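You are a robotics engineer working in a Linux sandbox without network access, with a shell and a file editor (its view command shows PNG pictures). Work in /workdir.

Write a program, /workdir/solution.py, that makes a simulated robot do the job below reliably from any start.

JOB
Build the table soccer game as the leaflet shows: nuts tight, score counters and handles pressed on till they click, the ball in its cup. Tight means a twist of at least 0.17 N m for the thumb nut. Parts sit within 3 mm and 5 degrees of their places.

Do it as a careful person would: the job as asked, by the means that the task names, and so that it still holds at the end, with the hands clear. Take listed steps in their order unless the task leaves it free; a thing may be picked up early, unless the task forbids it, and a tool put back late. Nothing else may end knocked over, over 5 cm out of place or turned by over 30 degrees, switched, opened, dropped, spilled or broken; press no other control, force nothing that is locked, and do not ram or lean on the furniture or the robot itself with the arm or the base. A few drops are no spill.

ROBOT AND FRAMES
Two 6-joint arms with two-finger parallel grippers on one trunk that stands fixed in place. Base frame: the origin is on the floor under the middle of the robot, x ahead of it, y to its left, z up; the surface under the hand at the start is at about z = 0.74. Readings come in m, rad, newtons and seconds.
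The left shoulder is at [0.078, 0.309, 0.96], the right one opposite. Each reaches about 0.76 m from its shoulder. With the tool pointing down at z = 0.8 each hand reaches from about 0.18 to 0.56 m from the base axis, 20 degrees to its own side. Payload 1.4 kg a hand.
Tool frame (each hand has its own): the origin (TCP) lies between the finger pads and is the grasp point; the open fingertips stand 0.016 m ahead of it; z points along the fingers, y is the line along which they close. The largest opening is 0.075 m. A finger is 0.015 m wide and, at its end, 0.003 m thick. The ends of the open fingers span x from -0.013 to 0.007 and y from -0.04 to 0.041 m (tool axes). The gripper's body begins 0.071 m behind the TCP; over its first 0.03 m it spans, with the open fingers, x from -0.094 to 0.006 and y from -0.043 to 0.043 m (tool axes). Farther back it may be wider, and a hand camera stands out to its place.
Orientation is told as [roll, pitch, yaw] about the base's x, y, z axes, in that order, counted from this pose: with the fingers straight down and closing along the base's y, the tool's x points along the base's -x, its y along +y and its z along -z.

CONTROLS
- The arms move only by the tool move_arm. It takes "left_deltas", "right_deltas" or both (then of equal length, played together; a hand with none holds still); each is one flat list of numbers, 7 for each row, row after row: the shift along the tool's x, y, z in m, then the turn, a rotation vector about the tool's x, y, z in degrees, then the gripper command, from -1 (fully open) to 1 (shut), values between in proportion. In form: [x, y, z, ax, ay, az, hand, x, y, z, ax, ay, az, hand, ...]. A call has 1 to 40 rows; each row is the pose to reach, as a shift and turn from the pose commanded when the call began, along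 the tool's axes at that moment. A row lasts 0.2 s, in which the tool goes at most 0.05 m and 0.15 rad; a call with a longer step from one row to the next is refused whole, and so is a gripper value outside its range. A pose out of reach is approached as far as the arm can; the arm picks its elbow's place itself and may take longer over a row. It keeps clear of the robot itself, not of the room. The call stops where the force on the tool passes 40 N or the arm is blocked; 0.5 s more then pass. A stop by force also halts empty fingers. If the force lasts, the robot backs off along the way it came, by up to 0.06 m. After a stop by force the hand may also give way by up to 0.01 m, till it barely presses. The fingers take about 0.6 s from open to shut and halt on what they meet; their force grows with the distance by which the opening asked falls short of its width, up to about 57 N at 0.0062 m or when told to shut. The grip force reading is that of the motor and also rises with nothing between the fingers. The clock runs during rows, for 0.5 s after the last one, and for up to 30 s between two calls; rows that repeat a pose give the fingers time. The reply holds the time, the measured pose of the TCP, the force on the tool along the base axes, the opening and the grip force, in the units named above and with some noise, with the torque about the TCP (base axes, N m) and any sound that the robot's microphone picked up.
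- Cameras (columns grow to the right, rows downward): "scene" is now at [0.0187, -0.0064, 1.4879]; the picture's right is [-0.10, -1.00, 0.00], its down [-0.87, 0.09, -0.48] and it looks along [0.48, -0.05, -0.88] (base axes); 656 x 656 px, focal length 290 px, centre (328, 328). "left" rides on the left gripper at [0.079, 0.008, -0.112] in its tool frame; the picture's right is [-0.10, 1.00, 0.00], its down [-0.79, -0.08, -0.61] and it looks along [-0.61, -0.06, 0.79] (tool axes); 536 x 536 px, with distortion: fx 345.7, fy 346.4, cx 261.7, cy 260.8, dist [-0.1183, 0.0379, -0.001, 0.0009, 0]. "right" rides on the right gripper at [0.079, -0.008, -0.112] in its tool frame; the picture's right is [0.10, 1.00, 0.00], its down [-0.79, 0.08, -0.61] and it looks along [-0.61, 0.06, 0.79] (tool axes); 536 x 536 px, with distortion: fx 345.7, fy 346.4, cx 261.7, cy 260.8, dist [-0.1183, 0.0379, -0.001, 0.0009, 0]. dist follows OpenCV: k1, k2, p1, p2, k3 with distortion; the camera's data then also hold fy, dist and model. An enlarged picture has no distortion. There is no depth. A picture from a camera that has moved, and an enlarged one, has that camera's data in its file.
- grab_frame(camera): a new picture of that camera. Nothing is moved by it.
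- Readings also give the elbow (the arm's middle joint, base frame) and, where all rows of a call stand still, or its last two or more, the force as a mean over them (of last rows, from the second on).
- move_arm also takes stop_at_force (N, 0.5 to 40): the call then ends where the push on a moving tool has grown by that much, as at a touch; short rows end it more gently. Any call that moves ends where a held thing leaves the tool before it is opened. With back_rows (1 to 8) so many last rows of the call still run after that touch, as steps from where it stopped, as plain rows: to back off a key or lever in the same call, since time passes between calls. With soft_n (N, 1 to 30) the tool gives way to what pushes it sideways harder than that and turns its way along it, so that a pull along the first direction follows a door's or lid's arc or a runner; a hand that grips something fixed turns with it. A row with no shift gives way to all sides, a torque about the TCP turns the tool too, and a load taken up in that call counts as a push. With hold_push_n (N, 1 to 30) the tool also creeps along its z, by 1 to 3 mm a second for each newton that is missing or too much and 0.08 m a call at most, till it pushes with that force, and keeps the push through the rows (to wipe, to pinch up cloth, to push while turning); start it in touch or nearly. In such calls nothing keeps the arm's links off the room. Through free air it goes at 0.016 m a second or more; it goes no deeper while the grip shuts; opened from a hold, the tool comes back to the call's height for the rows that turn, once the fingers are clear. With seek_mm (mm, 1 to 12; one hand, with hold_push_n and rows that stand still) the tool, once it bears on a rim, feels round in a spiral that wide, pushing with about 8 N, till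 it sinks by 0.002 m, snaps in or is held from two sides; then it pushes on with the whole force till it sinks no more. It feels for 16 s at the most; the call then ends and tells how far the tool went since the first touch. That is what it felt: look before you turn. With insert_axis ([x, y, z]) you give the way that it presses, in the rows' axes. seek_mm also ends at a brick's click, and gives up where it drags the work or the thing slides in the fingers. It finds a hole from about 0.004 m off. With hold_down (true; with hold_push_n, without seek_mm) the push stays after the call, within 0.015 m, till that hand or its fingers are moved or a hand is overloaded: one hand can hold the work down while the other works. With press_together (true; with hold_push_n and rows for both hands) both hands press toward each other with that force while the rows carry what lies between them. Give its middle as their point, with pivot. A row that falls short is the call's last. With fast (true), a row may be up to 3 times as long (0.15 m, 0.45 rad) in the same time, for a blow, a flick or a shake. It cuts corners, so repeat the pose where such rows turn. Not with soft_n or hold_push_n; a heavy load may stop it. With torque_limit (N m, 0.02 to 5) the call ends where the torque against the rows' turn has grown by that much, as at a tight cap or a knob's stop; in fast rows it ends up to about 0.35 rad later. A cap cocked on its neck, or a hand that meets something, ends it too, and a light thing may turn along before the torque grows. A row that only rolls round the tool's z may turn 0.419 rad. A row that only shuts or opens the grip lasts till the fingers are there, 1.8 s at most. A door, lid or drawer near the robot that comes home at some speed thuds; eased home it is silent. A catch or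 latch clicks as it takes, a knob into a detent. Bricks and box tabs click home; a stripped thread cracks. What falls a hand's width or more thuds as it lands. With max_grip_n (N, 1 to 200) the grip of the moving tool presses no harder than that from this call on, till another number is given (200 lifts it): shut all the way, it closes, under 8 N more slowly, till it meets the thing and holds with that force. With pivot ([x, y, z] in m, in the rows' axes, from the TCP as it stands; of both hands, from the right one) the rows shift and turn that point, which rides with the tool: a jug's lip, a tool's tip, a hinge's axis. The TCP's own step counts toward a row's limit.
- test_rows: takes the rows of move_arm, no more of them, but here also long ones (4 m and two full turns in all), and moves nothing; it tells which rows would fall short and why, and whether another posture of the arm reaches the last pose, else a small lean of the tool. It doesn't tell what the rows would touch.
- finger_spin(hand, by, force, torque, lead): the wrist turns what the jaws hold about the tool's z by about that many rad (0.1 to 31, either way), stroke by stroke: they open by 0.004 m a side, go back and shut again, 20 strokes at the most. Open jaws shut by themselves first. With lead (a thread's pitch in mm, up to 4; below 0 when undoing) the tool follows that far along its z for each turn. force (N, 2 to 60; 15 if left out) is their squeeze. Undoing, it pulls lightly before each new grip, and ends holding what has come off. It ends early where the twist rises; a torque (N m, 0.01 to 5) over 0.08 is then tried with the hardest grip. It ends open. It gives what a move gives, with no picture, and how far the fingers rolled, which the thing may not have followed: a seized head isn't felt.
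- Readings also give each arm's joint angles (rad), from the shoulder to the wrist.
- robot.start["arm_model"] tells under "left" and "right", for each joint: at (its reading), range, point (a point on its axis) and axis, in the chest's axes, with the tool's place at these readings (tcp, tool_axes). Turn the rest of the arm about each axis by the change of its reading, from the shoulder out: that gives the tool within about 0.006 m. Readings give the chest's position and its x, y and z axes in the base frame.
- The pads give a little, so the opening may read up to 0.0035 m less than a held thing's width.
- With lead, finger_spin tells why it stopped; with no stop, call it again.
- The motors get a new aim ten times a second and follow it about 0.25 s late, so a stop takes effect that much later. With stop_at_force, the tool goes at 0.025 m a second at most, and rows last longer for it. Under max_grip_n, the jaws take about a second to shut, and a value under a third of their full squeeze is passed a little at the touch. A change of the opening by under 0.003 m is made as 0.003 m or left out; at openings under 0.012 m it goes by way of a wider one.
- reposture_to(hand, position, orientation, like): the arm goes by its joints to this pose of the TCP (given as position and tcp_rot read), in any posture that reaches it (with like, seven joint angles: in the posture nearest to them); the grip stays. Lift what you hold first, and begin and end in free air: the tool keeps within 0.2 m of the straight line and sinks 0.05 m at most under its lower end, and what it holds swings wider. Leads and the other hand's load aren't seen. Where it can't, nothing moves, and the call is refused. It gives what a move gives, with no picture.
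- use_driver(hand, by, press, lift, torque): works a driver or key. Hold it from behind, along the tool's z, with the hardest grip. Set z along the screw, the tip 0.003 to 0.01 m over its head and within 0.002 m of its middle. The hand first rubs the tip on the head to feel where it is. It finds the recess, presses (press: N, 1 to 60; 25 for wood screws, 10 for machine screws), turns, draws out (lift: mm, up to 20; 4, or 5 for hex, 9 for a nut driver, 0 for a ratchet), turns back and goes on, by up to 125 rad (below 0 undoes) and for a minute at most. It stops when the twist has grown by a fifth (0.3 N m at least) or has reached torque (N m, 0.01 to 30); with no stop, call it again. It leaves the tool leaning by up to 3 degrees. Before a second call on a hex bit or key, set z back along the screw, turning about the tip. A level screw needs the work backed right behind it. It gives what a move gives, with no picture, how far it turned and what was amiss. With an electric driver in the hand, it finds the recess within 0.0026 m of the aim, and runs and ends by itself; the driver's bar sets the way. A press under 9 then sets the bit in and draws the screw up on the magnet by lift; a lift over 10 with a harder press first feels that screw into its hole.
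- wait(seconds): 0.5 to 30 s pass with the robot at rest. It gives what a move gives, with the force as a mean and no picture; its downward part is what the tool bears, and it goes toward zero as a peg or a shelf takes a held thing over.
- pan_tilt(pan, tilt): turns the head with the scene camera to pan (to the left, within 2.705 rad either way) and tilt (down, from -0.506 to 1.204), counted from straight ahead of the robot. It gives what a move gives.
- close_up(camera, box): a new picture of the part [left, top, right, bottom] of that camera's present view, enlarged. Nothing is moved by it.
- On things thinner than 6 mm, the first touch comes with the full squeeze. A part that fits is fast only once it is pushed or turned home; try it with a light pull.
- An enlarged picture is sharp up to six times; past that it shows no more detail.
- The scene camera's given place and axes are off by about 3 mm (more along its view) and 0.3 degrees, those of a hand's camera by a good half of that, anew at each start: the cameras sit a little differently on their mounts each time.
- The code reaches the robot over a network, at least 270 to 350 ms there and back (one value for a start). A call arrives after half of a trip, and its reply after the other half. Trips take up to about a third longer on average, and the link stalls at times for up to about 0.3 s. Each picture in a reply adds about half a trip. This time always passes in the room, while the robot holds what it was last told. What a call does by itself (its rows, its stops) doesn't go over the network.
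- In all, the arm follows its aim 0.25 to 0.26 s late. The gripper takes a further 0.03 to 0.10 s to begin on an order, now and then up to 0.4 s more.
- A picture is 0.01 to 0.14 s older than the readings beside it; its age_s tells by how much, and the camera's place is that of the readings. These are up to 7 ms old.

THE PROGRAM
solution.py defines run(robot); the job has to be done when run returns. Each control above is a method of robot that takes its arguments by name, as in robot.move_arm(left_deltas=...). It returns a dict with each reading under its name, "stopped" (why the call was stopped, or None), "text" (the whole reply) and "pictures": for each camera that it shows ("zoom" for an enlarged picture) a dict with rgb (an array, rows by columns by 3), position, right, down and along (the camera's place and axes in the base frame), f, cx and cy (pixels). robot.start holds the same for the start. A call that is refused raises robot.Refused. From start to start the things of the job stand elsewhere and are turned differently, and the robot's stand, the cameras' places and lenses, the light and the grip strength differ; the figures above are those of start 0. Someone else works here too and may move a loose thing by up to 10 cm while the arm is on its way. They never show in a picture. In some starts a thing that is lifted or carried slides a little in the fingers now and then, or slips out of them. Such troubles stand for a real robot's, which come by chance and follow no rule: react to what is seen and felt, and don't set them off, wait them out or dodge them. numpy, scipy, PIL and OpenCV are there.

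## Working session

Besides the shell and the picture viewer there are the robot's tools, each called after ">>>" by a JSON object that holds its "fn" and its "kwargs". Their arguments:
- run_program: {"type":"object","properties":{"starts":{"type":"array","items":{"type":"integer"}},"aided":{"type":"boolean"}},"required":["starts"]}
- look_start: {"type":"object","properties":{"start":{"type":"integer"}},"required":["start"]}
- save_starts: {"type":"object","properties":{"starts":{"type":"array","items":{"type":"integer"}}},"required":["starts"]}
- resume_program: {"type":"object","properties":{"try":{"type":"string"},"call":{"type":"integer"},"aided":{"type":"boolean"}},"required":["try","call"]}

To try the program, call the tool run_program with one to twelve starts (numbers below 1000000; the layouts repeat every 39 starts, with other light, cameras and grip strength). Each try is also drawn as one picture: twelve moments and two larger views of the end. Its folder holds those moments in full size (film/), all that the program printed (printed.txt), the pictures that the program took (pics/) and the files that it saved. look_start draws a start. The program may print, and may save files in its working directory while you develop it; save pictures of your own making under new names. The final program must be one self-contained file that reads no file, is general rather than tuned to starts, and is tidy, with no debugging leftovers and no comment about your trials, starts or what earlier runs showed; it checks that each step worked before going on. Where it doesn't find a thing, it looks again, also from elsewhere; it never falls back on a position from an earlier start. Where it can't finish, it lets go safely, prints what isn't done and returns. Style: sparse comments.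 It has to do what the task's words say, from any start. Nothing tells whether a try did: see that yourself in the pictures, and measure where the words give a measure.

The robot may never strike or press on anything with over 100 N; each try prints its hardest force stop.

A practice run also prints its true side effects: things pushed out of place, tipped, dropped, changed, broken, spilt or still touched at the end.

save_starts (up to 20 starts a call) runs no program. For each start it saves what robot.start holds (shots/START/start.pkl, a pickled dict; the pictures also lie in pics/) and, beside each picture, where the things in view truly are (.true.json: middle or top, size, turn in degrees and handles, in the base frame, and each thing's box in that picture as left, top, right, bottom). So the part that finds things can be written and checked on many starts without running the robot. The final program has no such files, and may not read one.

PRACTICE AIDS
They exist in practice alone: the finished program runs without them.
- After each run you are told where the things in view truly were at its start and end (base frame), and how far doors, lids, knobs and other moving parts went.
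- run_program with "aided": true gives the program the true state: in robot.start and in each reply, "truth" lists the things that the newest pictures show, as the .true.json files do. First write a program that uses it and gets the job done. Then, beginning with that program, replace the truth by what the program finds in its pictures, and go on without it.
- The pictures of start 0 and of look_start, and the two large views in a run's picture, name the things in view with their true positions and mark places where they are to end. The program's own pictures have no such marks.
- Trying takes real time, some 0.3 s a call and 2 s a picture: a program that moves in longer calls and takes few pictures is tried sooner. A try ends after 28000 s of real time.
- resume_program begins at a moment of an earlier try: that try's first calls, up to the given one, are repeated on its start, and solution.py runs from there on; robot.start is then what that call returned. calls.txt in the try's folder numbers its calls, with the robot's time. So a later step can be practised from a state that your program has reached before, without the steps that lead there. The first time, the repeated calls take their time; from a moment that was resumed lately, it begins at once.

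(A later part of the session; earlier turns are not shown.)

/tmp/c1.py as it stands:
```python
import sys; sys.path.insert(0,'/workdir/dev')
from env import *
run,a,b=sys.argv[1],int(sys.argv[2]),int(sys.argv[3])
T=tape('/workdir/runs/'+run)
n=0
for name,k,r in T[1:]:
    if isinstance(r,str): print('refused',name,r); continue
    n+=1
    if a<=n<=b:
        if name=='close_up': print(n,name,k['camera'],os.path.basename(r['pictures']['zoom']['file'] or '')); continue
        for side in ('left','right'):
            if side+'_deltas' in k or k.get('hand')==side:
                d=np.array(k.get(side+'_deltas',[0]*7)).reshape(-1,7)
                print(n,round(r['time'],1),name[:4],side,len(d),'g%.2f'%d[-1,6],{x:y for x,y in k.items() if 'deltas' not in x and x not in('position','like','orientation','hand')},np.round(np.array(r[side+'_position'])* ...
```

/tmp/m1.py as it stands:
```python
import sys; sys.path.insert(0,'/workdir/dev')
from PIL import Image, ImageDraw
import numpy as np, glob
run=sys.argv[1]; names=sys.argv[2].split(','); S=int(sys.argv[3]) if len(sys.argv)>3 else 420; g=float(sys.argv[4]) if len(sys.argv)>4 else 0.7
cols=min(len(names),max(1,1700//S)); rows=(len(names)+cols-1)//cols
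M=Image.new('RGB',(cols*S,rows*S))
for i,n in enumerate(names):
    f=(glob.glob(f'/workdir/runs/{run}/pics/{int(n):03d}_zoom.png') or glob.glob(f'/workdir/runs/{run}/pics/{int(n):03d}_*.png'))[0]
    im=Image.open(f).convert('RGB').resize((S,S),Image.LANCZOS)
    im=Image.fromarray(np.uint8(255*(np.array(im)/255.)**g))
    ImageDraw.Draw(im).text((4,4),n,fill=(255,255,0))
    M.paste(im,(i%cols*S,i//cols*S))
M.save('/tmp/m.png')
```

```bash
cd /workdir; grep -n "DONE\|TROUBLE\|GAVE\|heard" runs/049_start31/log.txt | head -40; echo; grep -n "DONE\|TROUBLE\|GAVE\|heard" runs/049_start27/log.txt | head -20; echo; grep -n "DONE\|TROUBLE\|GAVE\|heard" runs/049_start29/log.txt | head
```

```text
43:[93 212s] DONE goal
94:[180 424s] DONE goal
125:[213 492s] DONE red attack rod
152:[239 550s] DONE red defense rod
199:[290 668s] DONE blue defense rod
222:[315 725s] TROUBLE it did not go in
247:[351 801s] DONE blue attack rod
273:[378 856s] DONE side rail
302:[431 984s] TROUBLE the case is not where it was
342:[474 1070s] DONE side rail
431:[621 1385s] DONE thumb nut
563:[807 1787s] DONE thumb nut
662:[984 2160s] DONE thumb nut
757:[1152 2511s] DONE thumb nut
795:[1200 2619s] heard snap
801:[1206 2626s] DONE blue score counter
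839:[1255 2737s] heard snap
845:[1261 2744s] DONE red score counter
934:[1420 3116s] TROUBLE it did not click
956:[1471 3225s] TROUBLE it did not click
980:[1525 3340s] TROUBLE it did not click
997:[1560 3420s] TROUBLE a move was cut short
1013:[1599 3505s] TROUBLE it did not click
1029:[1634 3585s] TROUBLE a move was cut short
1049:[1679 3682s] TROUBLE it did not click
1081:[1731 3802s] heard snap
1096:[1768 3875s] DONE handle of the red defense rod
1155:[1820 3991s] TROUBLE it did not go in
1220:[1887 4134s] TROUBLE it did not go in
1285:[1972 4314s] TROUBLE it did not click
1311:[2034 4446s] TROUBLE it did not click
1337:[2092 4570s] TROUBLE it did not click
1363:[2149 4693s] TROUBLE it did not click
1390:[2208 4821s] TROUBLE it did not click
1426:[2293 5007s] TROUBLE it did not click
1452:[2348 5129s] TROUBLE it did not click
1453:[2348 5129s] GAVE UP the handle of the blue attack rod could not be fitted 
1514:[2451 5387s] DONE ball

51:[100 222s] DONE goal
99:[180 393s] DONE goal
157:[241 526s] DONE red defense rod
202:[293 642s] DONE red attack rod
230:[320 701s] DONE blue attack rod
258:[346 755s] DONE blue defense rod
285:[374 812s] DONE side rail
302:[403 884s] TROUBLE the side rail was dropped
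330:[554 1222s] TROUBLE a side rail was not found
344:[647 1437s] TROUBLE a side rail was not found
368:[756 1686s] TROUBLE a side rail was not found
379:[819 1834s] TROUBLE a side rail was not found
445:[1117 2550s] TROUBLE a side rail was not found
461:[1215 2795s] TROUBLE a side rail was not found
479:[1304 2993s] TROUBLE a side rail was not found
505:[1447 3322s] TROUBLE a side rail was not found
506:[1447 3322s] GAVE UP the side rail could not be fitted 
611:[1616 3694s] DONE thumb nut
690:[1751 3984s] DONE thumb nut
780:[1909 4323s] DONE thumb nut

30:[80 191s] TROUBLE the goal was dropped
58:[119 273s] DONE goal
794:[888 1357s] TROUBLE the way for the case could not be cleared
1547:[1670 2433s] TROUBLE the way for the case could not be cleared
2300:[2452 3512s] TROUBLE the way for the case could not be cleared
3053:[3234 4588s] TROUBLE the way for the case could not be cleared
3806:[4016 5663s] TROUBLE the way for the case could not be cleared
```

```bash
cd /workdir; sed -n 272,345p runs/049_start31/log.txt | sed 's/array//g; s/  */ /g; s/\(\.[0-9][0-9]\)[0-9]*/\1/g; s/\[ /[/g' | cut -c1-170
```

```text
[378 856s] seated side rail [-0.6 0.15 0.55 -0.02 0.05 0.26] 0.82
[378 856s] DONE side rail
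[378 856s] CHECKPOINT 378
[378 856s] route side rail 2 hops 7.5 left 10 checks [265. 225.] tilts 15.0 15.0
[381 865s] fit side rail [-1.37 -0.67 0.2 0. 0.19 0. ] 0.72 = 0.52 1 52
[385 874s] fit side rail [-0. 1.73 -0.04 -0.01 0.02 0.21] 0.06 = 0.05 0.06 5
[385 874s] fit side rail [-0.01 -17. -0.06 -0.88 -0.01 0.24] 0.52 = 0.32 0.83 36
[385 874s] hover [0.71 0.28 -0.32 0.09 -0.01 -0.21]
[386 880s] at grasp [2.38 0.02 -7.67 0.04 0.32 -0.26]
[395 894s] offer side rail [473.68 228.69 746. ] 2 0.42 0.42 False
[401 907s] offer side rail [473.68 228.69 746. ] 2 0.44 0.44 False
[401 907s] found side rail [473.68 228.69 746. ] 2 0.44
[401 907s] route side rail 2 hops 7.5 left 10 checks [265. 225.] tilts 15.0 15.0
[403 914s] fit side rail [-0.41 0.81 0.31 -0.01 0.2 0.04] 0.72 = 0.52 1 52
[407 922s] fit side rail [0.29 -0.17 -0.31 0.01 -0.06 -0.1 ] 0.83 = 0.69 1 62
[407 922s] hover [0.45 0.22 -0.7 -0.01 0.04 -0.28]
[408 928s] at grasp [0.27 0.67 -0.66 0. 0.01 -0.31]
[410 931s] width 17.2 18.00 [0.88 0.52 1.02 -0.03 0.17 -0.2 ]
[412 938s] fit side rail [-0.03 -1.04 -0.21 0.06 0.27 0.24] 0.85 = 0.71 1 37
[413 941s] laid [-0.11 1.81 -0.52 0.51 0.23 0.13]
[416 946s] route side rail 1 hops 3.4 right 6 checks [391.14 -278.38] tilts 7.0 7.0
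[419 958s] fit side rail [0.04 4.27 -0.32 0.68 -0.23 -0.36] 0.83 = 0.68 1 136
[423 965s] fit side rail [0.31 0.64 -0.49 0.43 -0. 0.04] 0.78 = 0.6 1 100
[423 965s] hover [-1.07 -1.75 -3.98 0.48 -0.32 0.07]
[425 969s] fit side rail [0.08 0. -0. 0.16 0.02 0.04] 0.78 = 0.61 1 100
[425 969s] hover [0.14 -1.2 -1.48 0.44 -0.3 0.22]
[426 975s] at grasp [0.28 0.38 -0.05 0.13 -0.25 0.17]
[428 978s] width 17.2 18.00 [0.43 0.86 0.44 0.16 -0.14 0.28]
[431 984s] fit case [-1.06 -2.36 0.73 0.26 -0.03 -0.02] 0.24 = 0.12 0.49 46
[431 984s] fit case [10.58 -15.73 -6.39 -0.07 0.4 -0.88] 0.29 = 0.14 0.6 98
[431 984s] TROUBLE the case is not where it was
[435 993s] fit side rail [1.17 -0.09 -0.06 -0.12 0.39 0.21] 0.46 = 0.22 1 20
[435 993s] fit side rail [-0.05 1.59 14.19 -0.11 -14.51 1.33] 0.77 = 0.6 1 32
[436 997s] laid [4.37 6.95 27.21 0.93 -0.11 1.69]
[441 1006s] fit case [-10.08 0.14 -1.76 -0.02 0.7 -1.24] 0.27 = 0.12 0.61 80
[441 1006s] route side rail 1 hops 3.6 right 30 checks [376.5 -344.91] tilts 15.0 15.0
[443 1011s] fit side rail [0. 4.44 -0. 0.74 -0.01 0.6 ] 0.74 = 0.55 1 75
[447 1018s] fit side rail [-1.59 0.46 -0.18 -0. -0.1 0.75] 0.59 = 0.34 1 38
[447 1018s] hover [-1.34 -0.65 -2.04 0.31 0.1 1. ]
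[448 1024s] at grasp [0.11 0.09 0.77 0.26 0.08 0.12]
[450 1027s] width 18.2 18.00 [-0.08 0.68 0.71 0.19 0.08 0.06]
[453 1032s] fit case [1.82 1.67 -0.02 -0.27 -0.08 -0.03] 0.96 = 0.92 1 331
[453 1032s] fit side rail [0.54 -0.74 -0.12 0.02 0.28 0.12] 0.45 = 0.21 1 32
[453 1032s] fit side rail [-4.97 -0.74 1.05 0.02 -3.1 0.13] 0.44 = 0.19 1 32
[456 1037s] fit case [0.08 0.55 -0.18 0.09 -0.03 0.08] 0.97 = 0.93 1 364
[456 1037s] fit side rail [0.31 -0.82 -0.08 0.03 0.27 0.07] 0.45 = 0.2 1 32
[456 1037s] fit side rail [2.01 -0.06 -1.41 -0.15 5.94 -0.05] 0.55 = 0.31 1 46
[456 1037s] peck 0 sunk -0.6 track [-1.37 0.17 -0.99] off [0.37 -0.82 24.6 -0.25 6.29 -0.28]
[459 1044s] fit case [0.36 -0.31 0.04 -0.05 0.01 -0.1 ] 0.89 = 0.86 0.92 304
[459 1044s] fit side rail [-0.16 0.09 -0.09 -0.08 0.37 0.02] 0.61 = 0.38 1 70
[459 1044s] fit side rail [-3.24 0.07 -0.04 0.02 2.73 0.01] 0.56 = 0.31 1 47
[459 1044s] peck 8 sunk 5.9 track [-2.53 1.5 -4.48] off [-3.16 2.12 18.1 -0.17 1.38 0.87]
[459 1044s] slide 18.1 [-3.16 2.12 18.1 -0.17 1.38 0.87]
[462 1048s] fit case [0.22 -1.9 -0.45 -0.05 0.12 -0.37] 0.91 = 0.86 0.96 298
[462 1048s] fit side rail [0.04 1.27 -0.03 0.57 0.03 0.05] 0.61 = 0.37 1 57
[462 1048s] fit side rail [-1.62 1.2 -2.58 0.64 4.09 0.05] 0.66 = 0.43 1 66
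[462 1048s] slide 4.2 [2.53 2.06 4.2 0.42 -0.52 0.56]
[465 1052s] fit case [-0.23 -0.4 0.19 -0.07 0.01 0.02] 0.92 = 0.87 0.98 292
[465 1052s] fit side rail [-0.59 1.23 -0.43 0.61 0.8 0.01] 0.62 = 0.39 0.99 59
[465 1052s] fit side rail [-2.76 0. -1.5 0.16 2.39 -0.02] 0.63 = 0.39 1 61
[465 1052s] slide 3.2 [2.15 0.5 3.2 0.68 0.13 -0.1 ]
[468 1058s] fit case [-0.78 0.98 -0.33 0.05 0.08 0.17] 0.87 = 0.87 0.88 325
[468 1058s] fit side rail [0.76 1.26 -0.49 0.65 0.76 0.02] 0.6 = 0.39 0.92 57
[468 1058s] fit side rail [-1.13 -0.1 -1.4 0.25 1.86 -0.06] 0.56 = 0.32 0.99 37
[468 1058s] slide 4.1 [4.14 -1.9 4.08 0.14 -1.2 -0.33]
[469 1064s] slide -0.8 [-6.76 -1.24 -0.86 -0.07 0.4 -0.19]
[474 1070s] fit case [1.33 -0.14 1.3 0.12 -0.26 0.01] 0.87 = 0.76 0.99 316
[474 1070s] fit side rail [-0.43 -1.43 -0.2 0.2 -0.09 -0.14] 0.56 = 0.39 0.8 81
[474 1070s] fit side rail [-5.65 -1.38 22.65 -0.16 0.05 -0.12] 0.61 = 0.54 0.7 170
[474 1070s] seated side rail [-0.43 -1.43 -0.2 0.2 -0.09 -0.14] 0.56
[474 1070s] DONE side rail
[474 1070s] CHECKPOINT 474
[474 1070s] route thumb nut 2 hops 8.1 left 74 checks [430. -75.] tilts 45.0 45.0
[474 1070s] route thumb nut 1 hops 2.0 right 50 checks [300.83 -137.78] tilts 0.0 0.0
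```

View /workdir/runs/049_start31/film.png

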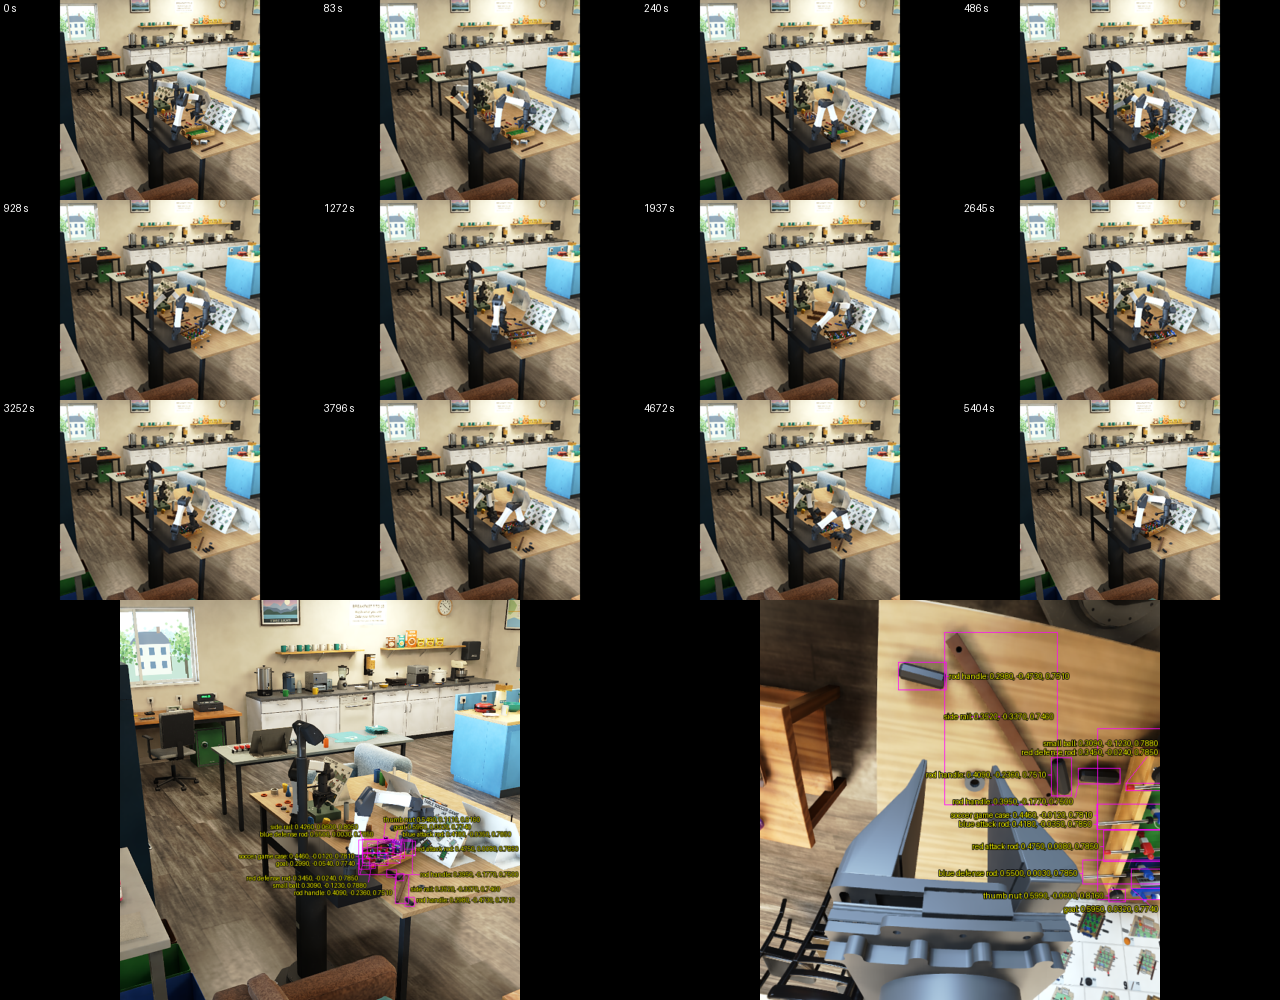

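```bash
cd /workdir; OMP_NUM_THREADS=1 python3 /tmp/c1.py 049_start31 410 475 | cut -c1-170
```

```text
410 931.2 move left 1 g1.00 {} [382. 243. 768.] [ 3. 21.  5.] F [0.3, -0.6, 0.9] w 0.0172 58.0  
411 938.4 move left 31 g1.00 {} [246. 166. 772.] [ 7. 12. 95.] F [0.8, -0.5, 0.3] w 0.0172 58.2  
412 close_up left 464_zoom.png
413 941.3 move left 7 g1.00 {} [246. 166. 753.] [ 6. 12. 95.] F [-1.6, 1.7, 10.1] w 0.0172 57.9  
414 942.6 move left 2 g1.00 {} [246. 165. 753.] [ 7. 12. 95.] F [-1.1, 0.3, 2.6] w 0.0172 57.7  
415 943.9 move left 1 g0.09 {} [246. 165. 753.] [ 7. 12. 95.] F [0.5, -0.4, 0.1] w 0.034 0.1  
416 945.9 move left 5 g0.09 {} [250. 164. 790.] [ 6. 12. 94.] F [-1.1, 0.1, -1.6] w 0.034 0.0  
417 951.7 move left 22 g0.09 {} [255. 419. 973.] [-1.  6.  3.] F [-2.1, -0.8, 0.0] w 0.034 0.1  
418 957.9 move right 26 g-1.00 {} [243. 170. 832.] [  0. -10.  97.] F [-1.4, -2.4, 0.1] w 0.0749 0.0  
419 close_up right 471_zoom.png
420 959.9 move right 1 g0.09 {} [242. 172. 831.] [  0. -10.  97.] F [-0.9, -0.4, 0.5] w 0.0337 0.0  
421 961.6 move right 4 g0.09 {} [240. 173. 795.] [  0. -10.  97.] F [0.8, 0.5, 0.3] w 0.0337 0.0  
422 965.1 move right 13 g0.09 {} [240. 173. 786.] [  1. -10.  97.] F [0.7, -0.9, 0.2] w 0.0337 0.1  
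423 close_up right 475_zoom.png
424 969.3 move right 13 g0.09 {} [239. 172. 783.] [  1. -10.  97.] F [0.5, 0.2, 0.5] w 0.0337 0.0  
425 close_up right 477_zoom.png
426 975.2 move right 22 g0.09 {} [237. 172. 767.] [  1. -10.  97.] F [0.8, -0.4, 0.4] w 0.0337 0.0  
427 976.8 move right 1 g1.00 {'max_grip_n': 57} [237. 172. 767.] [  1. -10.  96.] F [1.1, -1.2, 1.6] w 0.0172 57.6  
428 977.9 move right 1 g1.00 {} [237. 172. 767.] [  1. -10.  96.] F [-0.5, -0.7, 2.2] w 0.0172 57.8  
429 984.5 move right 28 g1.00 {} [ 327. -282.  854.] [-0. -9. 19.] F [-0.7, 0.7, 1.1] w 0.0168 58.2  
430 close_up right 483_zoom.png
431 close_up right 484_zoom.png
432 987.0 move right 1 g1.00 {} [ 327. -282.  854.] [-0. -9. 19.] F [-0.2, 0.9, 1.0] w 0.0168 57.6  
433 988.1 move right 1 g1.00 {} [ 327. -282.  854.] [-0. -9. 19.] F [-1.8, -0.9, 0.7] w 0.0168 58.3  
434 992.7 move right 17 g1.00 {} [ 411. -424.  790.] [-0. -9. 38.] F [-0.3, 0.9, 8.8] w 0.0168 58.3  
435 close_up right 488_zoom.png
436 996.8 move right 13 g1.00 {} [ 412. -422.  790.] [ 1.  6. 37.] F [-3.1, 3.6, 14.1] w 0.0168 57.7  
437 998.2 move right 3 g1.00 {} [ 412. -420.  793.] [ 1.  7. 38.] F [1.1, -0.6, 2.9] w 0.0168 57.8  
438 999.6 move right 1 g0.12 {} [ 412. -421.  792.] [ 1.  6. 38.] F [1.9, -0.2, 0.1] w 0.0327 0.0  
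439 1001.5 move right 5 g0.12 {} [ 412. -420.  825.] [ 1.  6. 38.] F [-2.0, 1.4, -1.3] w 0.0327 0.1  
440 1005.5 move right 15 g-1.00 {} [ 375. -130.  910.] [ 1. 16. 82.] F [-1.9, -2.5, -1.4] w 0.0749 0.2  
441 close_up right 494_zoom.png
442 1011.3 move right 16 g-1.00 {} [ 412. -425.  821.] [ -3. -16.  39.] F [-0.4, 0.0, 1.1] w 0.0749 0.0  
443 close_up right 496_zoom.png
444 1013.2 move right 1 g0.09 {} [ 412. -424.  820.] [ -3. -16.  39.] F [-0.2, 0.6, 1.4] w 0.034 0.1  
445 1014.9 move right 4 g0.09 {} [ 409. -421.  785.] [ -2. -16.  40.] F [-0.6, -0.6, 0.2] w 0.034 0.0  
446 1018.4 move right 13 g0.09 {} [ 409. -423.  776.] [ -2. -16.  39.] F [0.9, 0.9, 0.9] w 0.034 0.0  
447 close_up right 500_zoom.png
448 1024.4 move right 22 g0.09 {} [ 408. -422.  759.] [ -2. -16.  40.] F [1.0, -0.2, 0.9] w 0.034 0.0  
449 1025.5 move right 1 g1.00 {'max_grip_n': 57} [ 408. -422.  759.] [ -2. -16.  40.] F [-1.8, 0.8, 0.2] w 0.0182 58.0  
450 1026.7 move right 1 g1.00 {} [ 408. -422.  759.] [ -2. -16.  40.] F [-1.5, 0.7, 0.2] w 0.0182 57.6  
451 1032.1 move right 22 g1.00 {} [ 312. -317.  852.] [ -1. -16.  -8.] F [-0.8, -1.8, 0.5] w 0.0182 58.4  
452 close_up right 506_zoom.png
453 close_up right 507_zoom.png
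454 1037.1 move right 14 g1.00 {} [ 312. -313.  843.] [ -1. -16.  -9.] F [0.0, -0.8, 0.7] w 0.0182 58.0  
455 close_up right 509_zoom.png
456 close_up right 510_zoom.png
457 1043.6 move right 21 g1.00 {} [ 308. -311.  830.] [ -1. -21.  -8.] F [0.5, -0.5, 6.5] w 0.0182 57.3  
458 close_up right 512_zoom.png
459 close_up right 513_zoom.png
460 1048.0 move right 11 g1.00 {} [ 313. -314.  814.] [ -2. -23.  -8.] F [0.0, -0.1, 6.3] w 0.0155 58.2  
461 close_up right 515_zoom.png
462 close_up right 516_zoom.png
463 1051.5 move right 6 g1.00 {} [ 312. -315.  814.] [ -1. -23.  -9.] F [2.2, 1.1, 4.4] w 0.0155 58.2  
464 close_up right 518_zoom.png
465 close_up right 519_zoom.png
466 1057.7 move right 20 g1.00 {} [ 312. -317.  813.] [ -2. -24.  -9.] F [2.3, 0.0, 4.4] w 0.0155 57.1  
467 close_up right 521_zoom.png
468 close_up right 522_zoom.png
469 1064.5 move right 22 g1.00 {} [ 302. -314.  810.] [ -2. -22.  -9.] F [-0.3, 0.4, 5.9] w 0.0155 58.4  
470 1065.8 move right 2 g1.00 {} [ 302. -314.  810.] [ -2. -22.  -9.] F [0.2, 0.1, -0.1] w 0.0155 57.4  
471 1067.6 move right 1 g0.09 {} [ 302. -314.  810.] [ -2. -22.  -9.] F [-0.7, 0.5, 0.2] w 0.0347 0.1  
472 1069.5 move right 5 g0.09 {} [ 303. -314.  845.] [ -2. -23.  -9.] F [0.6, 0.0, -1.4] w 0.0347 0.2  
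473 close_up right 527_zoom.png
474 close_up right 528_zoom.png
475 1079.6 move right 25 g-1.00 {} [ 315. -392.  821.] [  1.  -1. -98.] F [0.9, 0.0, 1.3] w 0.0746 0.0  
```

```bash
cd /workdir; python3 /tmp/m1.py 049_start31 464,471,477,483,484,488,494,506,509,515,527,528
```

```text
(no output)
```

View /tmp/m.png

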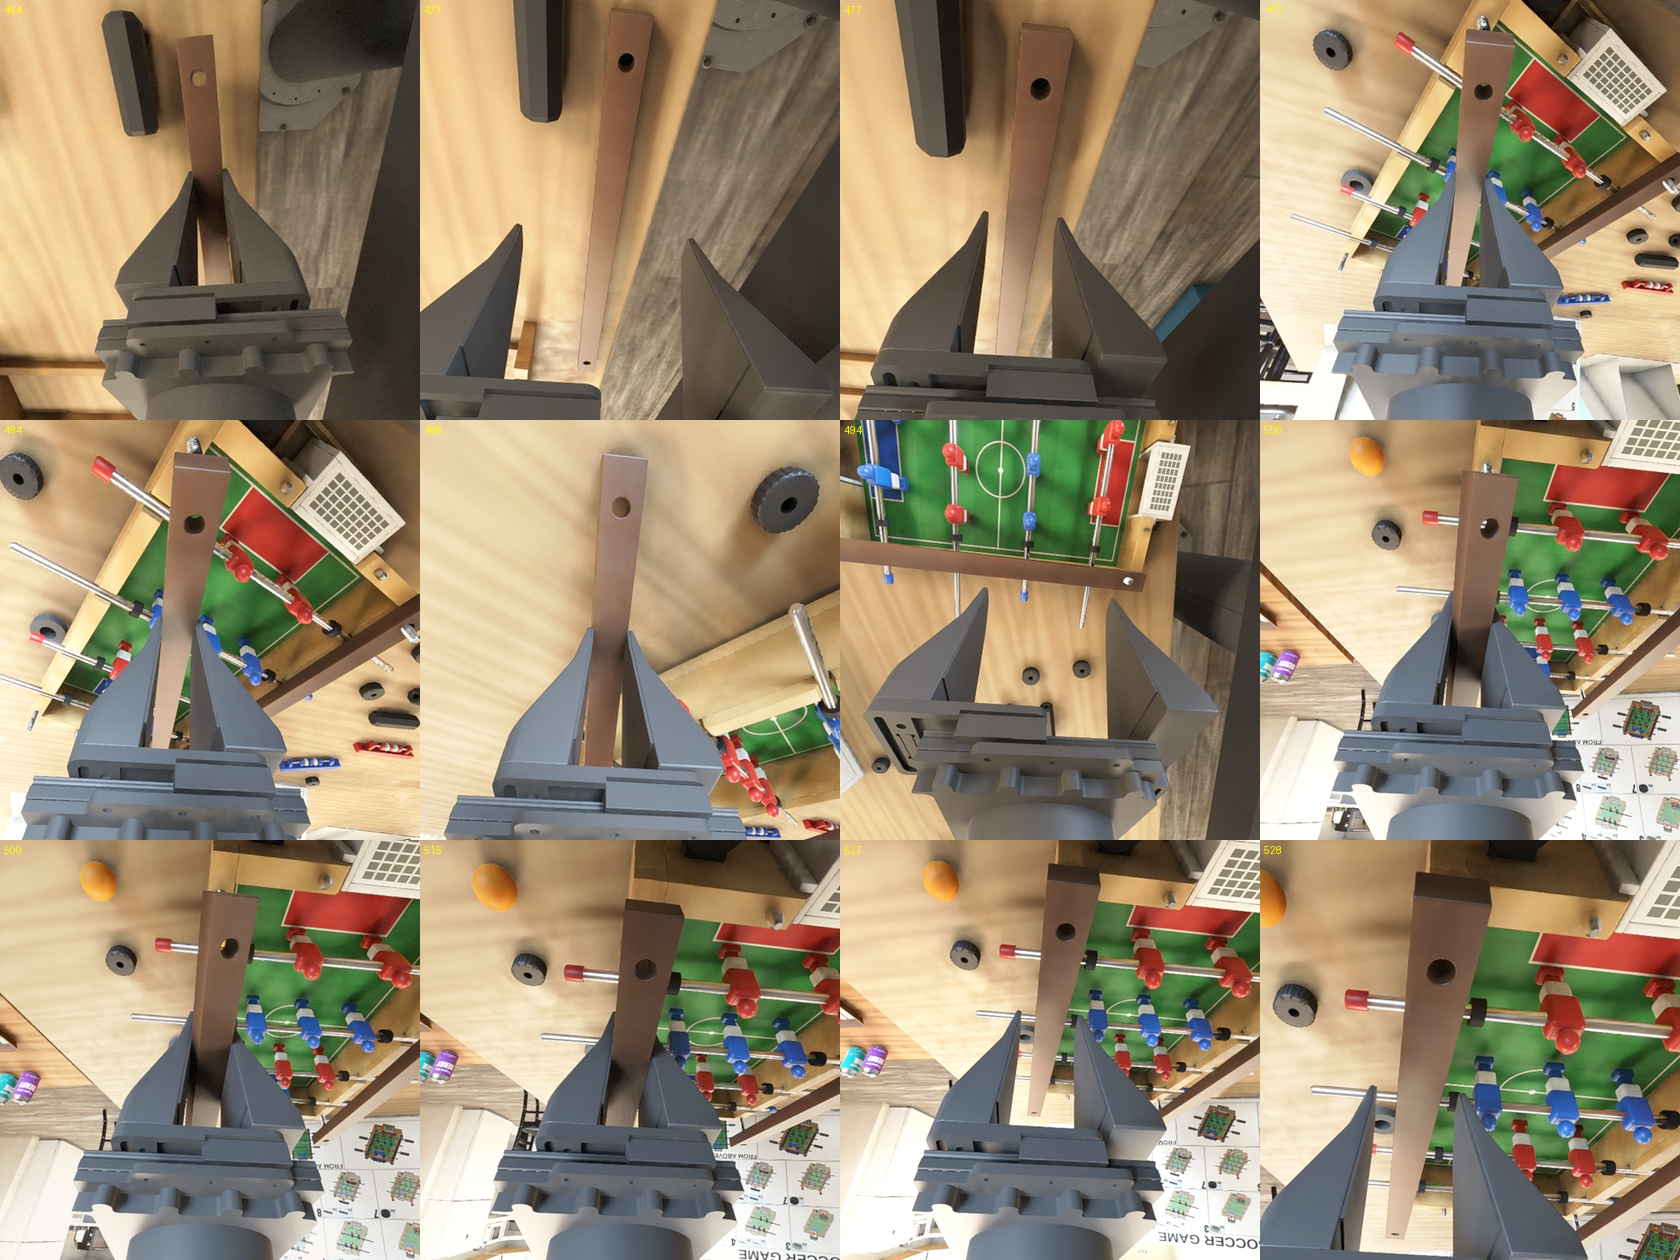

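```bash
cd /workdir; cat src/c_types.py src/c_parts.py
```

```text
# ---------------------------------------------------------------- kinds of things

CELL, CORNER, GRID = 0.0025, np.array([0.1, -0.7]), (300, 570)
CELLS = np.stack(np.meshgrid(*map(np.arange, GRID), indexing="ij"), -1) * CELL + CORNER
GROUND = np.dstack([CELLS, np.full(GRID, TABLE)])
HALF = {axis: turn(np.pi * v) for axis, v in zip("xyz", (X, Y, Z))}


TILTS = (-45, -35, -25, -15, -7, 0, 7, 15, 22, 28, 33, 37)


def grasps(point, across, width, bite=4.0, cost=0.0, down=-Z, tilts=TILTS):
    """Tool poses in a body's frame that pinch it at a point, leaning away from the camera by each tilt."""
    found = []
    for y, tilt in itertools.product((across, -across), rad(tilts)):
        R = np.transpose([np.cross(y, down), y, down]) @ turn(Y * tilt)
        tip = np.array([-5 - 7 * np.clip(tilt / 0.5, -1, 1), 0, 16])
        sink = bite - (7 - abs(tip[0] + 5)) * abs(np.sin(tilt))
        found.append((frame((np.array(point) + down * sink - R @ tip) * MM, R), width * MM, cost + 1.5 * (tilt > 0.6)))
    return found


def all_round(width, bite):
    return [g for a in range(0, 180, 15) for g in grasps((0, 0, 0), turn(Z * rad(a))[:, 0], width, bite, tilts=(*TILTS, 40))]


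class Kind:
    """A body, its coloured patches, the ways it can lie and be gripped, and the turns that leave it the same."""

    def __init__(self, name, body, patches, rests=((0, 0, 0),), twins=(), yaws=24, grips=(), squeeze=30, poises=((0, 0, 0),)):
        self.name, self.body, self.yaws, self.squeeze = name, body, yaws, squeeze
        self.patches = [(tint, body.solids if solids is None else [s * MM for s in solids]) for tint, solids in patches]
        self.tint = self.patches[0][0] if patches[0][1] is None else None
        self.paint = body if self.tint else Body(patches[0][1], step=100)
        mixes = [np.random.default_rng(0).dirichlet(np.full(s.size // 3, 6 / s.size), 200 // len(self.patches[0][1]))
                 @ s.reshape(-1, 3) for s in self.patches[0][1]]
        self.dots = np.concatenate(mixes)
        self.twins = [np.eye(4)] + [frame(R=R) for R in twins]
        self.rests, self.poises = ([frame(Z * -(body.corners @ turn(rad(w))[2]).min(), turn(rad(w))) for w in turns]
                                   for turns in (rests, poises))
        self.radius = norm(body.corners, axis=1).max()
        grips = [g for g in grips if hand_at(round(g[1] / MM) + 1).distance(put(inv(g[0]), body.p)).min() > 0]
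        self.grasps, self.widths, self.costs = (np.array([g[i] for g in grips]) for i in range(3))

    def settled(self, T):
        """The nearest pose in which it lies on the table."""
        rest = max((rest @ S for rest in self.rests for S in self.twins), key=lambda rest: rest[2, :3] @ T[2, :3])
        R = T[:3, :3] @ rest[:3, :3].T
        return flat(*T[:2, 3], np.arctan2(R[1, 0] - R[0, 1], R[0, 0] + R[1, 1])) @ rest

    def headings(self, T):
        """The turns about the vertical at which it looks different, when it lies like this."""
        repeats = sum(T[2, :3] @ S[:3, :3] @ T[2, :3] > 0.98 for S in self.twins)
        return np.arange(max(self.yaws // repeats, 1)) * 2 * np.pi / self.yaws

    def spread(self, T, mm, degrees, height=1.5, tilt=0.6):
        """The covariance of a pose from which it may have slid and spun on the table."""
        R = np.kron(np.eye(2), T[:3, :3])
        return R.T @ loose([mm, mm, height], [tilt, tilt, degrees * (len(self.headings(T)) > 1)]) @ R

    @functools.lru_cache(600)
    def stencils(self, rest, yaw):
        """For each colour: its height, and weights that favour it on the body and not beside it."""
        T, half, result = flat(0, 0, yaw, 0) @ self.rests[rest], int(self.radius / CELL) + 5, []
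        for tint, solids in self.patches:
            mask, solids = np.zeros((2 * half + 1,) * 2, np.uint8), [put(T, s.reshape(-1, 3)) for s in solids]
            for s in solids:
                cv2.fillConvexPoly(mask, cv2.convexHull(np.int32((s[:, 1::-1] / CELL + half) * 8)), 1, shift=3)
            band = cv2.dilate(mask, np.ones((7, 7))) - cv2.dilate(mask, np.ones((3, 3)))
            level = 0.75 * np.median([s[:, 2].max() for s in solids]) + 0.25 * min(s[:, 2].min() for s in solids)
            result.append((tint, round(level / 0.005) * 0.005, np.float32(mask / mask.sum() - 0.8 * band / band.sum()) / len(self.patches)))
        return result


def rod_kind(team, men):
    painted, plain = rod_solids(men)
    grips = [g for y in MEN[men] for g in grasps((0, y, 0), X, 10, 4, abs(y - 10) / 100)]
    grips += [g for y in np.convolve(MEN[men], [0.5, 0.5], "valid") for down in (X, -X) for g in grasps((0, y, 0), Z, 6, 3.5, 0.5, down)]
    return Kind(f"{team.__name__} {'attack' if men == 3 else 'defense'} rod", Body(painted + plain),
                [(team, painted)], [(0, 86, 0), (0, -86, 0), (0, 0, 0)], yaws=120, grips=grips)


def counter_kind(team):
    painted, plain = counter_solids()
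    grips = grasps((0, 0, 6), X, 13.8, 3.5)
    grips += [g for y in (-33, 0, 33) for g in grasps((0, y, 11.8), Z, 23.7, 4, abs(y) / 100, X)]
    for T, width, cost in grasps((0, 0, 0), Y, 70.8, 0, 1.5, X, (-45, -38, -30, 30, 38, 45)):
        tips = put(T, np.array([(-12, 0, 16), (2, 0, 16)]) * MM)
        if T[2, 2] < 0:
            grips.append((shifted(T, [5.3 * MM - tips[:, 0].max(), 0, 11.8 * MM - tips[:, 2].min()]), width, cost))
    body = Body(painted + plain, [e for y in (42, -42) for z in (-0.1, 9.9) for e in circle(3.1, (0, y, z))], step=3)
    return Kind(f"{team.__name__} score counter", body, [(team, painted)], [(0, 90, 0), (0, 0, 0)], [HALF["z"]], 48, grips, 50,
                [(0, lean, 0) for lean in (0, 90, 12, 20, 27)])


def goal_kind():
    """Besides the grip that sets it in, it has some on its side walls, clear of the flanges, that can right it."""
    grips = grasps((0, 0, 12), X, 30, 6)
    for side, lean in itertools.product((1, -1), rad(range(0, 181, 15))):
        for T, width, cost in grasps((0, 0, 0), Y, 60, 0, 1.5, -turn(Y * lean * side)[:, 2], [0]):
            tips = put(T, np.array([(-12, 0, 16), (2, 0, 16)]) * MM)
            grips.append((shifted(T, [side * (3.5 * MM - (side * tips[:, 0]).min()), 0, 0.003 * np.cos(lean) - tips[:, 2].mean()]), width, cost))
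    rests = [(0, 0, 0), (0, 90, 0), (0, -90, 0), (180, 0, 0)]
    return Kind("goal", goal_body(), [(white, None)], rests, grips=grips, squeeze=20, poises=rests[:1] + rests[:3])


def rack_kinds():
    walls = mirrored(slotted_wall(90, RACKED, 42, 49), 1) + mirrored([box(31, 40, -83, 83, 0, 7)], 0)
    rods = [[[s + [x, 0, 45] for s in group] for group in rod_solids(men)] for x, men in zip(RACKED, (3, 2, 2, 3))]
    full = Body(walls + [s for rod in rods for group in rod for s in group], step=5)
    patches = [(blue, rods[0][0] + rods[1][0]), (red, rods[2][0] + rods[3][0])]
    return Kind("rack", Body(walls), patches), Kind("rack", full, patches, yaws=60)


RACKED = (-67.5, -22.5, 22.5, 67.5)
SPUN = [turn(Z * rad(a)) for a in range(15, 360, 15)]
RACK, FULL_RACK = rack_kinds()
PITCH = [box(-98, 98, -42, 42, 14.1, 14.4)] + mirrored([box(-138, 138, 42, 83, 14.1, 14.4)], 1)
CASE = Kind("case", case_body(), [(green, PITCH), (red, [box(-132, -100, -39, 39, 13, 14)]),
                                  (blue, [box(100, 132, -39, 39, 13, 14)])], yaws=60, squeeze=57,
            grips=[g for x, y, z in itertools.product((-67, 0, 67), (-89, 89), (34, 52))
                   for g in grasps((x, y, z), Y, 15, 8, abs(x) / 200 + (z - 34) / 30, tilts=TILTS[2:-3])])
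GOAL = goal_kind()
RODS = [rod_kind(blue, 3), rod_kind(blue, 2), rod_kind(red, 2), rod_kind(red, 3)]
RAIL = Kind("side rail", Body([box(-150, 150, -9, 9, -6, 6)],
                              [e for x in (132, -132) for z in (6.05, -6.05) for e in circle(3.7, (x, 0, z))]),
            [(brown, None)], twins=HALF.values(), yaws=90, squeeze=57,
            grips=[(G, width, (x / 130) ** 2 + 1.5 * (x * G[0, 0] < 40))
                   for x in (-100, -68, -34, 0, 34, 68, 100) for G, width, _ in grasps((x, 0, 0), Y, 18, 4)])
NUT = Kind("thumb nut", Body([lathe([(-6, 11.6), (-5, 12.3), (4.5, 12.3), (6, 11)], sides=24)],
                             circle(3.35, (0, 0, 6.05)) + circle(3.35, (0, 0, -6.05)), step=2),
           [(dark, None)], [(0, 0, 0), (0, 90, 0)], SPUN, poises=[(0, lean, 0) for lean in (0, 0, 0, 0, 22, 90)],
           grips=all_round(24.6, 3.5) + grasps((0, 0, 0), Y, 24.6, 3.5, 3, X, (-50, -45, -38, -32, 32, 38)))
RING = Kind("ring", Body([lathe([(-5, 16.5), (5, 16.5)], sides=24)], circle(8, (0, 0, 5.05)), step=2), [(dark, None)], yaws=1)
HANDLE = Kind("handle", Body([lathe([(-31, 8.6), (-27.7, 10.84), (27.7, 10.84), (31, 8.6)], axis=1, sides=8)],
                             circle(3.1, (0, -31.05, 0), 1), step=2),
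              [(dark, None)], squeeze=57, grips=grasps((0, 0, 0), X, 20, 7) + grasps((0, 0, 0), Y, 62, 7, 0.6))
COUNTERS = [counter_kind(red), counter_kind(blue)]
BALL = Kind("ball", Body([sphere(11.1, (0, 0, 0), 24)], step=2), [(orange, None)], twins=SPUN, yaws=1,
            grips=all_round(22, 4.5), squeeze=15)
LOOSE = {GOAL: 2, RAIL: 2, HANDLE: 4, NUT: 4, RING: 1, BALL: 1, COUNTERS[0]: 1, COUNTERS[1]: 1}




@functools.lru_cache(None)
def hand_at(width, camera=True):
    """Fingers, gripper body and camera in the tool's frame, at this opening."""
    solids = [box(-96, 6, -45, 45, -100, -62), box(-78, -10, -34, 34, -240, -100)]
    solids += [box(-10, 98, -24, 24, -134, -98)] * camera
    for s in (1, -1):
        def ring(z, x0, x1, thick):
            inner, outer = s * width / 2, s * (width / 2 + thick)
            return [(x0, inner, z), (x1, inner, z), (x1, outer, z), (x0, outer, z)]
        solids += [[ring(16, -12, 2, 3), ring(-25, -52, 4, 16)],
                   [ring(-25, -52, 4, 16), ring(-48, -96, 5, 26), ring(-71, -96, 6, 26)]]
    return Body(solids, step=10)


def sphere(r, at, sides=16):
    return lathe([(r * np.sin(a), r * np.cos(a)) for a in np.linspace(-1.35, 1.35, sides // 2)], at, sides=sides)


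def slotted_wall(span, slots, bottom, top):
    cuts = [-span] + [x + e * 3.8 for x in slots for e in (-1, 1)] + [span]
    return [box(-span, span, 83, 95, 0, bottom)] + [box(a, b, 83, 95, bottom, top) for a, b in zip(cuts[::2], cuts[1::2])]


def mirrored(solids, *axes):
    for axis in axes:
        solids = solids + [np.asarray(s) * (1 - 2 * np.eye(3)[axis]) for s in solids]
    return solids


FEET = 4
SLOTS = (-100, -34, 34, 100)
CUP = (-163.8, -68)
NETS = [(frame(np.array(at) * MM, np.transpose([Y, up, np.cross(Y, up)])), pitch)
        for at, up, pitch in (((0.4, 0, 20), -X, (5.8, 3.8)), ((15, 0, -0.3), Z, (6.5, 6.6)), ((12, 0, -0.3), -Z, (6.5, 6.6)))]
MEN = {2: (-28, 28), 3: (-46, 0, 46)}


def case_body():
    z = 10.2
    solids = [box(-150, 150, -83, 83, 0, 10), lathe([(28, 12.8), (35.7, 12.8)], (*CUP, 0))]
    solids += mirrored(slotted_wall(150, SLOTS, 47, 54), 1)
    solids += mirrored([box(150, 172.5, -40, 40, 0, 10), box(172.5, 175.5, -40, 40, 0, 17.5)], 0)
    solids += mirrored([box(138, 150, 31, 83, 0, 54), lathe([(54, 3), (76.5, 3), (78, 2)], (132, 89, 0), sides=12),
                        lathe([(54, 2.3), (62, 1.5)], (144, 42, 0), sides=12)], 0, 1)
    marks = circle(7.9, (*CUP, 35.7))
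    stripes = outline((132, 76.7, z), (-132, 76.7, z), (-132, -76.7, z), (132, -76.7, z), (132, 76.7, z))
    stripes += [((0, -76.7, z), (0, 76.7, z))] + circle(24.4, (0, 0, z), sides=48)
    for s in (1, -1):
        stripes += outline((s * 132, 39.5, z), (s * 99.9, 39.5, z), (s * 99.9, -39.5, z), (s * 132, -39.5, z))
        marks += [((s * 138, -83, z), (s * 138, 83, z)), ((-138, s * 83, z), (138, s * 83, z))]
    feet = box(-100, 100, -60, 60, 0, FEET)
    return Body([s + Z * FEET for s in solids] + [feet], marks + Z * FEET, stripes + Z * FEET)


def goal_body():
    solids = [box(12, 15, -27.2, 27.2, 0, 40), box(-15, 12, -27.2, 27.2, 37, 40), box(-15, -12, -27.2, 27.2, 30, 37)]
    solids += mirrored([box(-15, 15, 27.2, 30, 0, 40), box(-2, 1.2, 30, 36, 0, 40)], 1)
    net = outline(*[(x, y, 40.2) for x, y in ((-9.6, 22.8), (9.6, 22.8), (9.6, -22.8), (-9.6, -22.8), (-9.6, 22.8))])
    return Body([s - [0, 0, 20] for s in solids], np.array(net) - [0, 0, 20], step=3)


def rod_solids(men):
    """The coloured solids and the others; the bare end points along y."""
    painted = [lathe([(-122, 4), (-113, 4)], axis=1, sides=12)]
    plain = [lathe([(-113, 3), (149.5, 3)], axis=1, sides=12)] + mirrored([lathe([(63, 6), (69, 6)], axis=1, sides=12)], 1)
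    for y in MEN[men]:
        painted += [box(-4.9, 4.9, y - 7.3, y + 7.3, -11.7, 6.9), sphere(5, (0, y, 13), 10),
                    box(-3.7, 3.7, y - 5.6, y + 5.6, -35.6, -30)]
        plain += [box(-3.8, 3.8, y - 5.5, y + 5.5, -30, -11.7)]
    return painted, plain


def counter_solids():
    painted = [box(-6.9, 6.9, -49.9, 49.9, 0, 9.8)] + mirrored([box(-4.7, 4.7, 31.3, 35.4, 9.8, 24)], 1)
    beads = [lathe([(-3, 4.6), (-1.5, 5.9), (1.5, 5.9), (3, 4.6)], (0, 7.5 * i, 17.5), 1, 10) for i in range(-2, 3)]
    return painted + beads[::2], beads[1::2]
```

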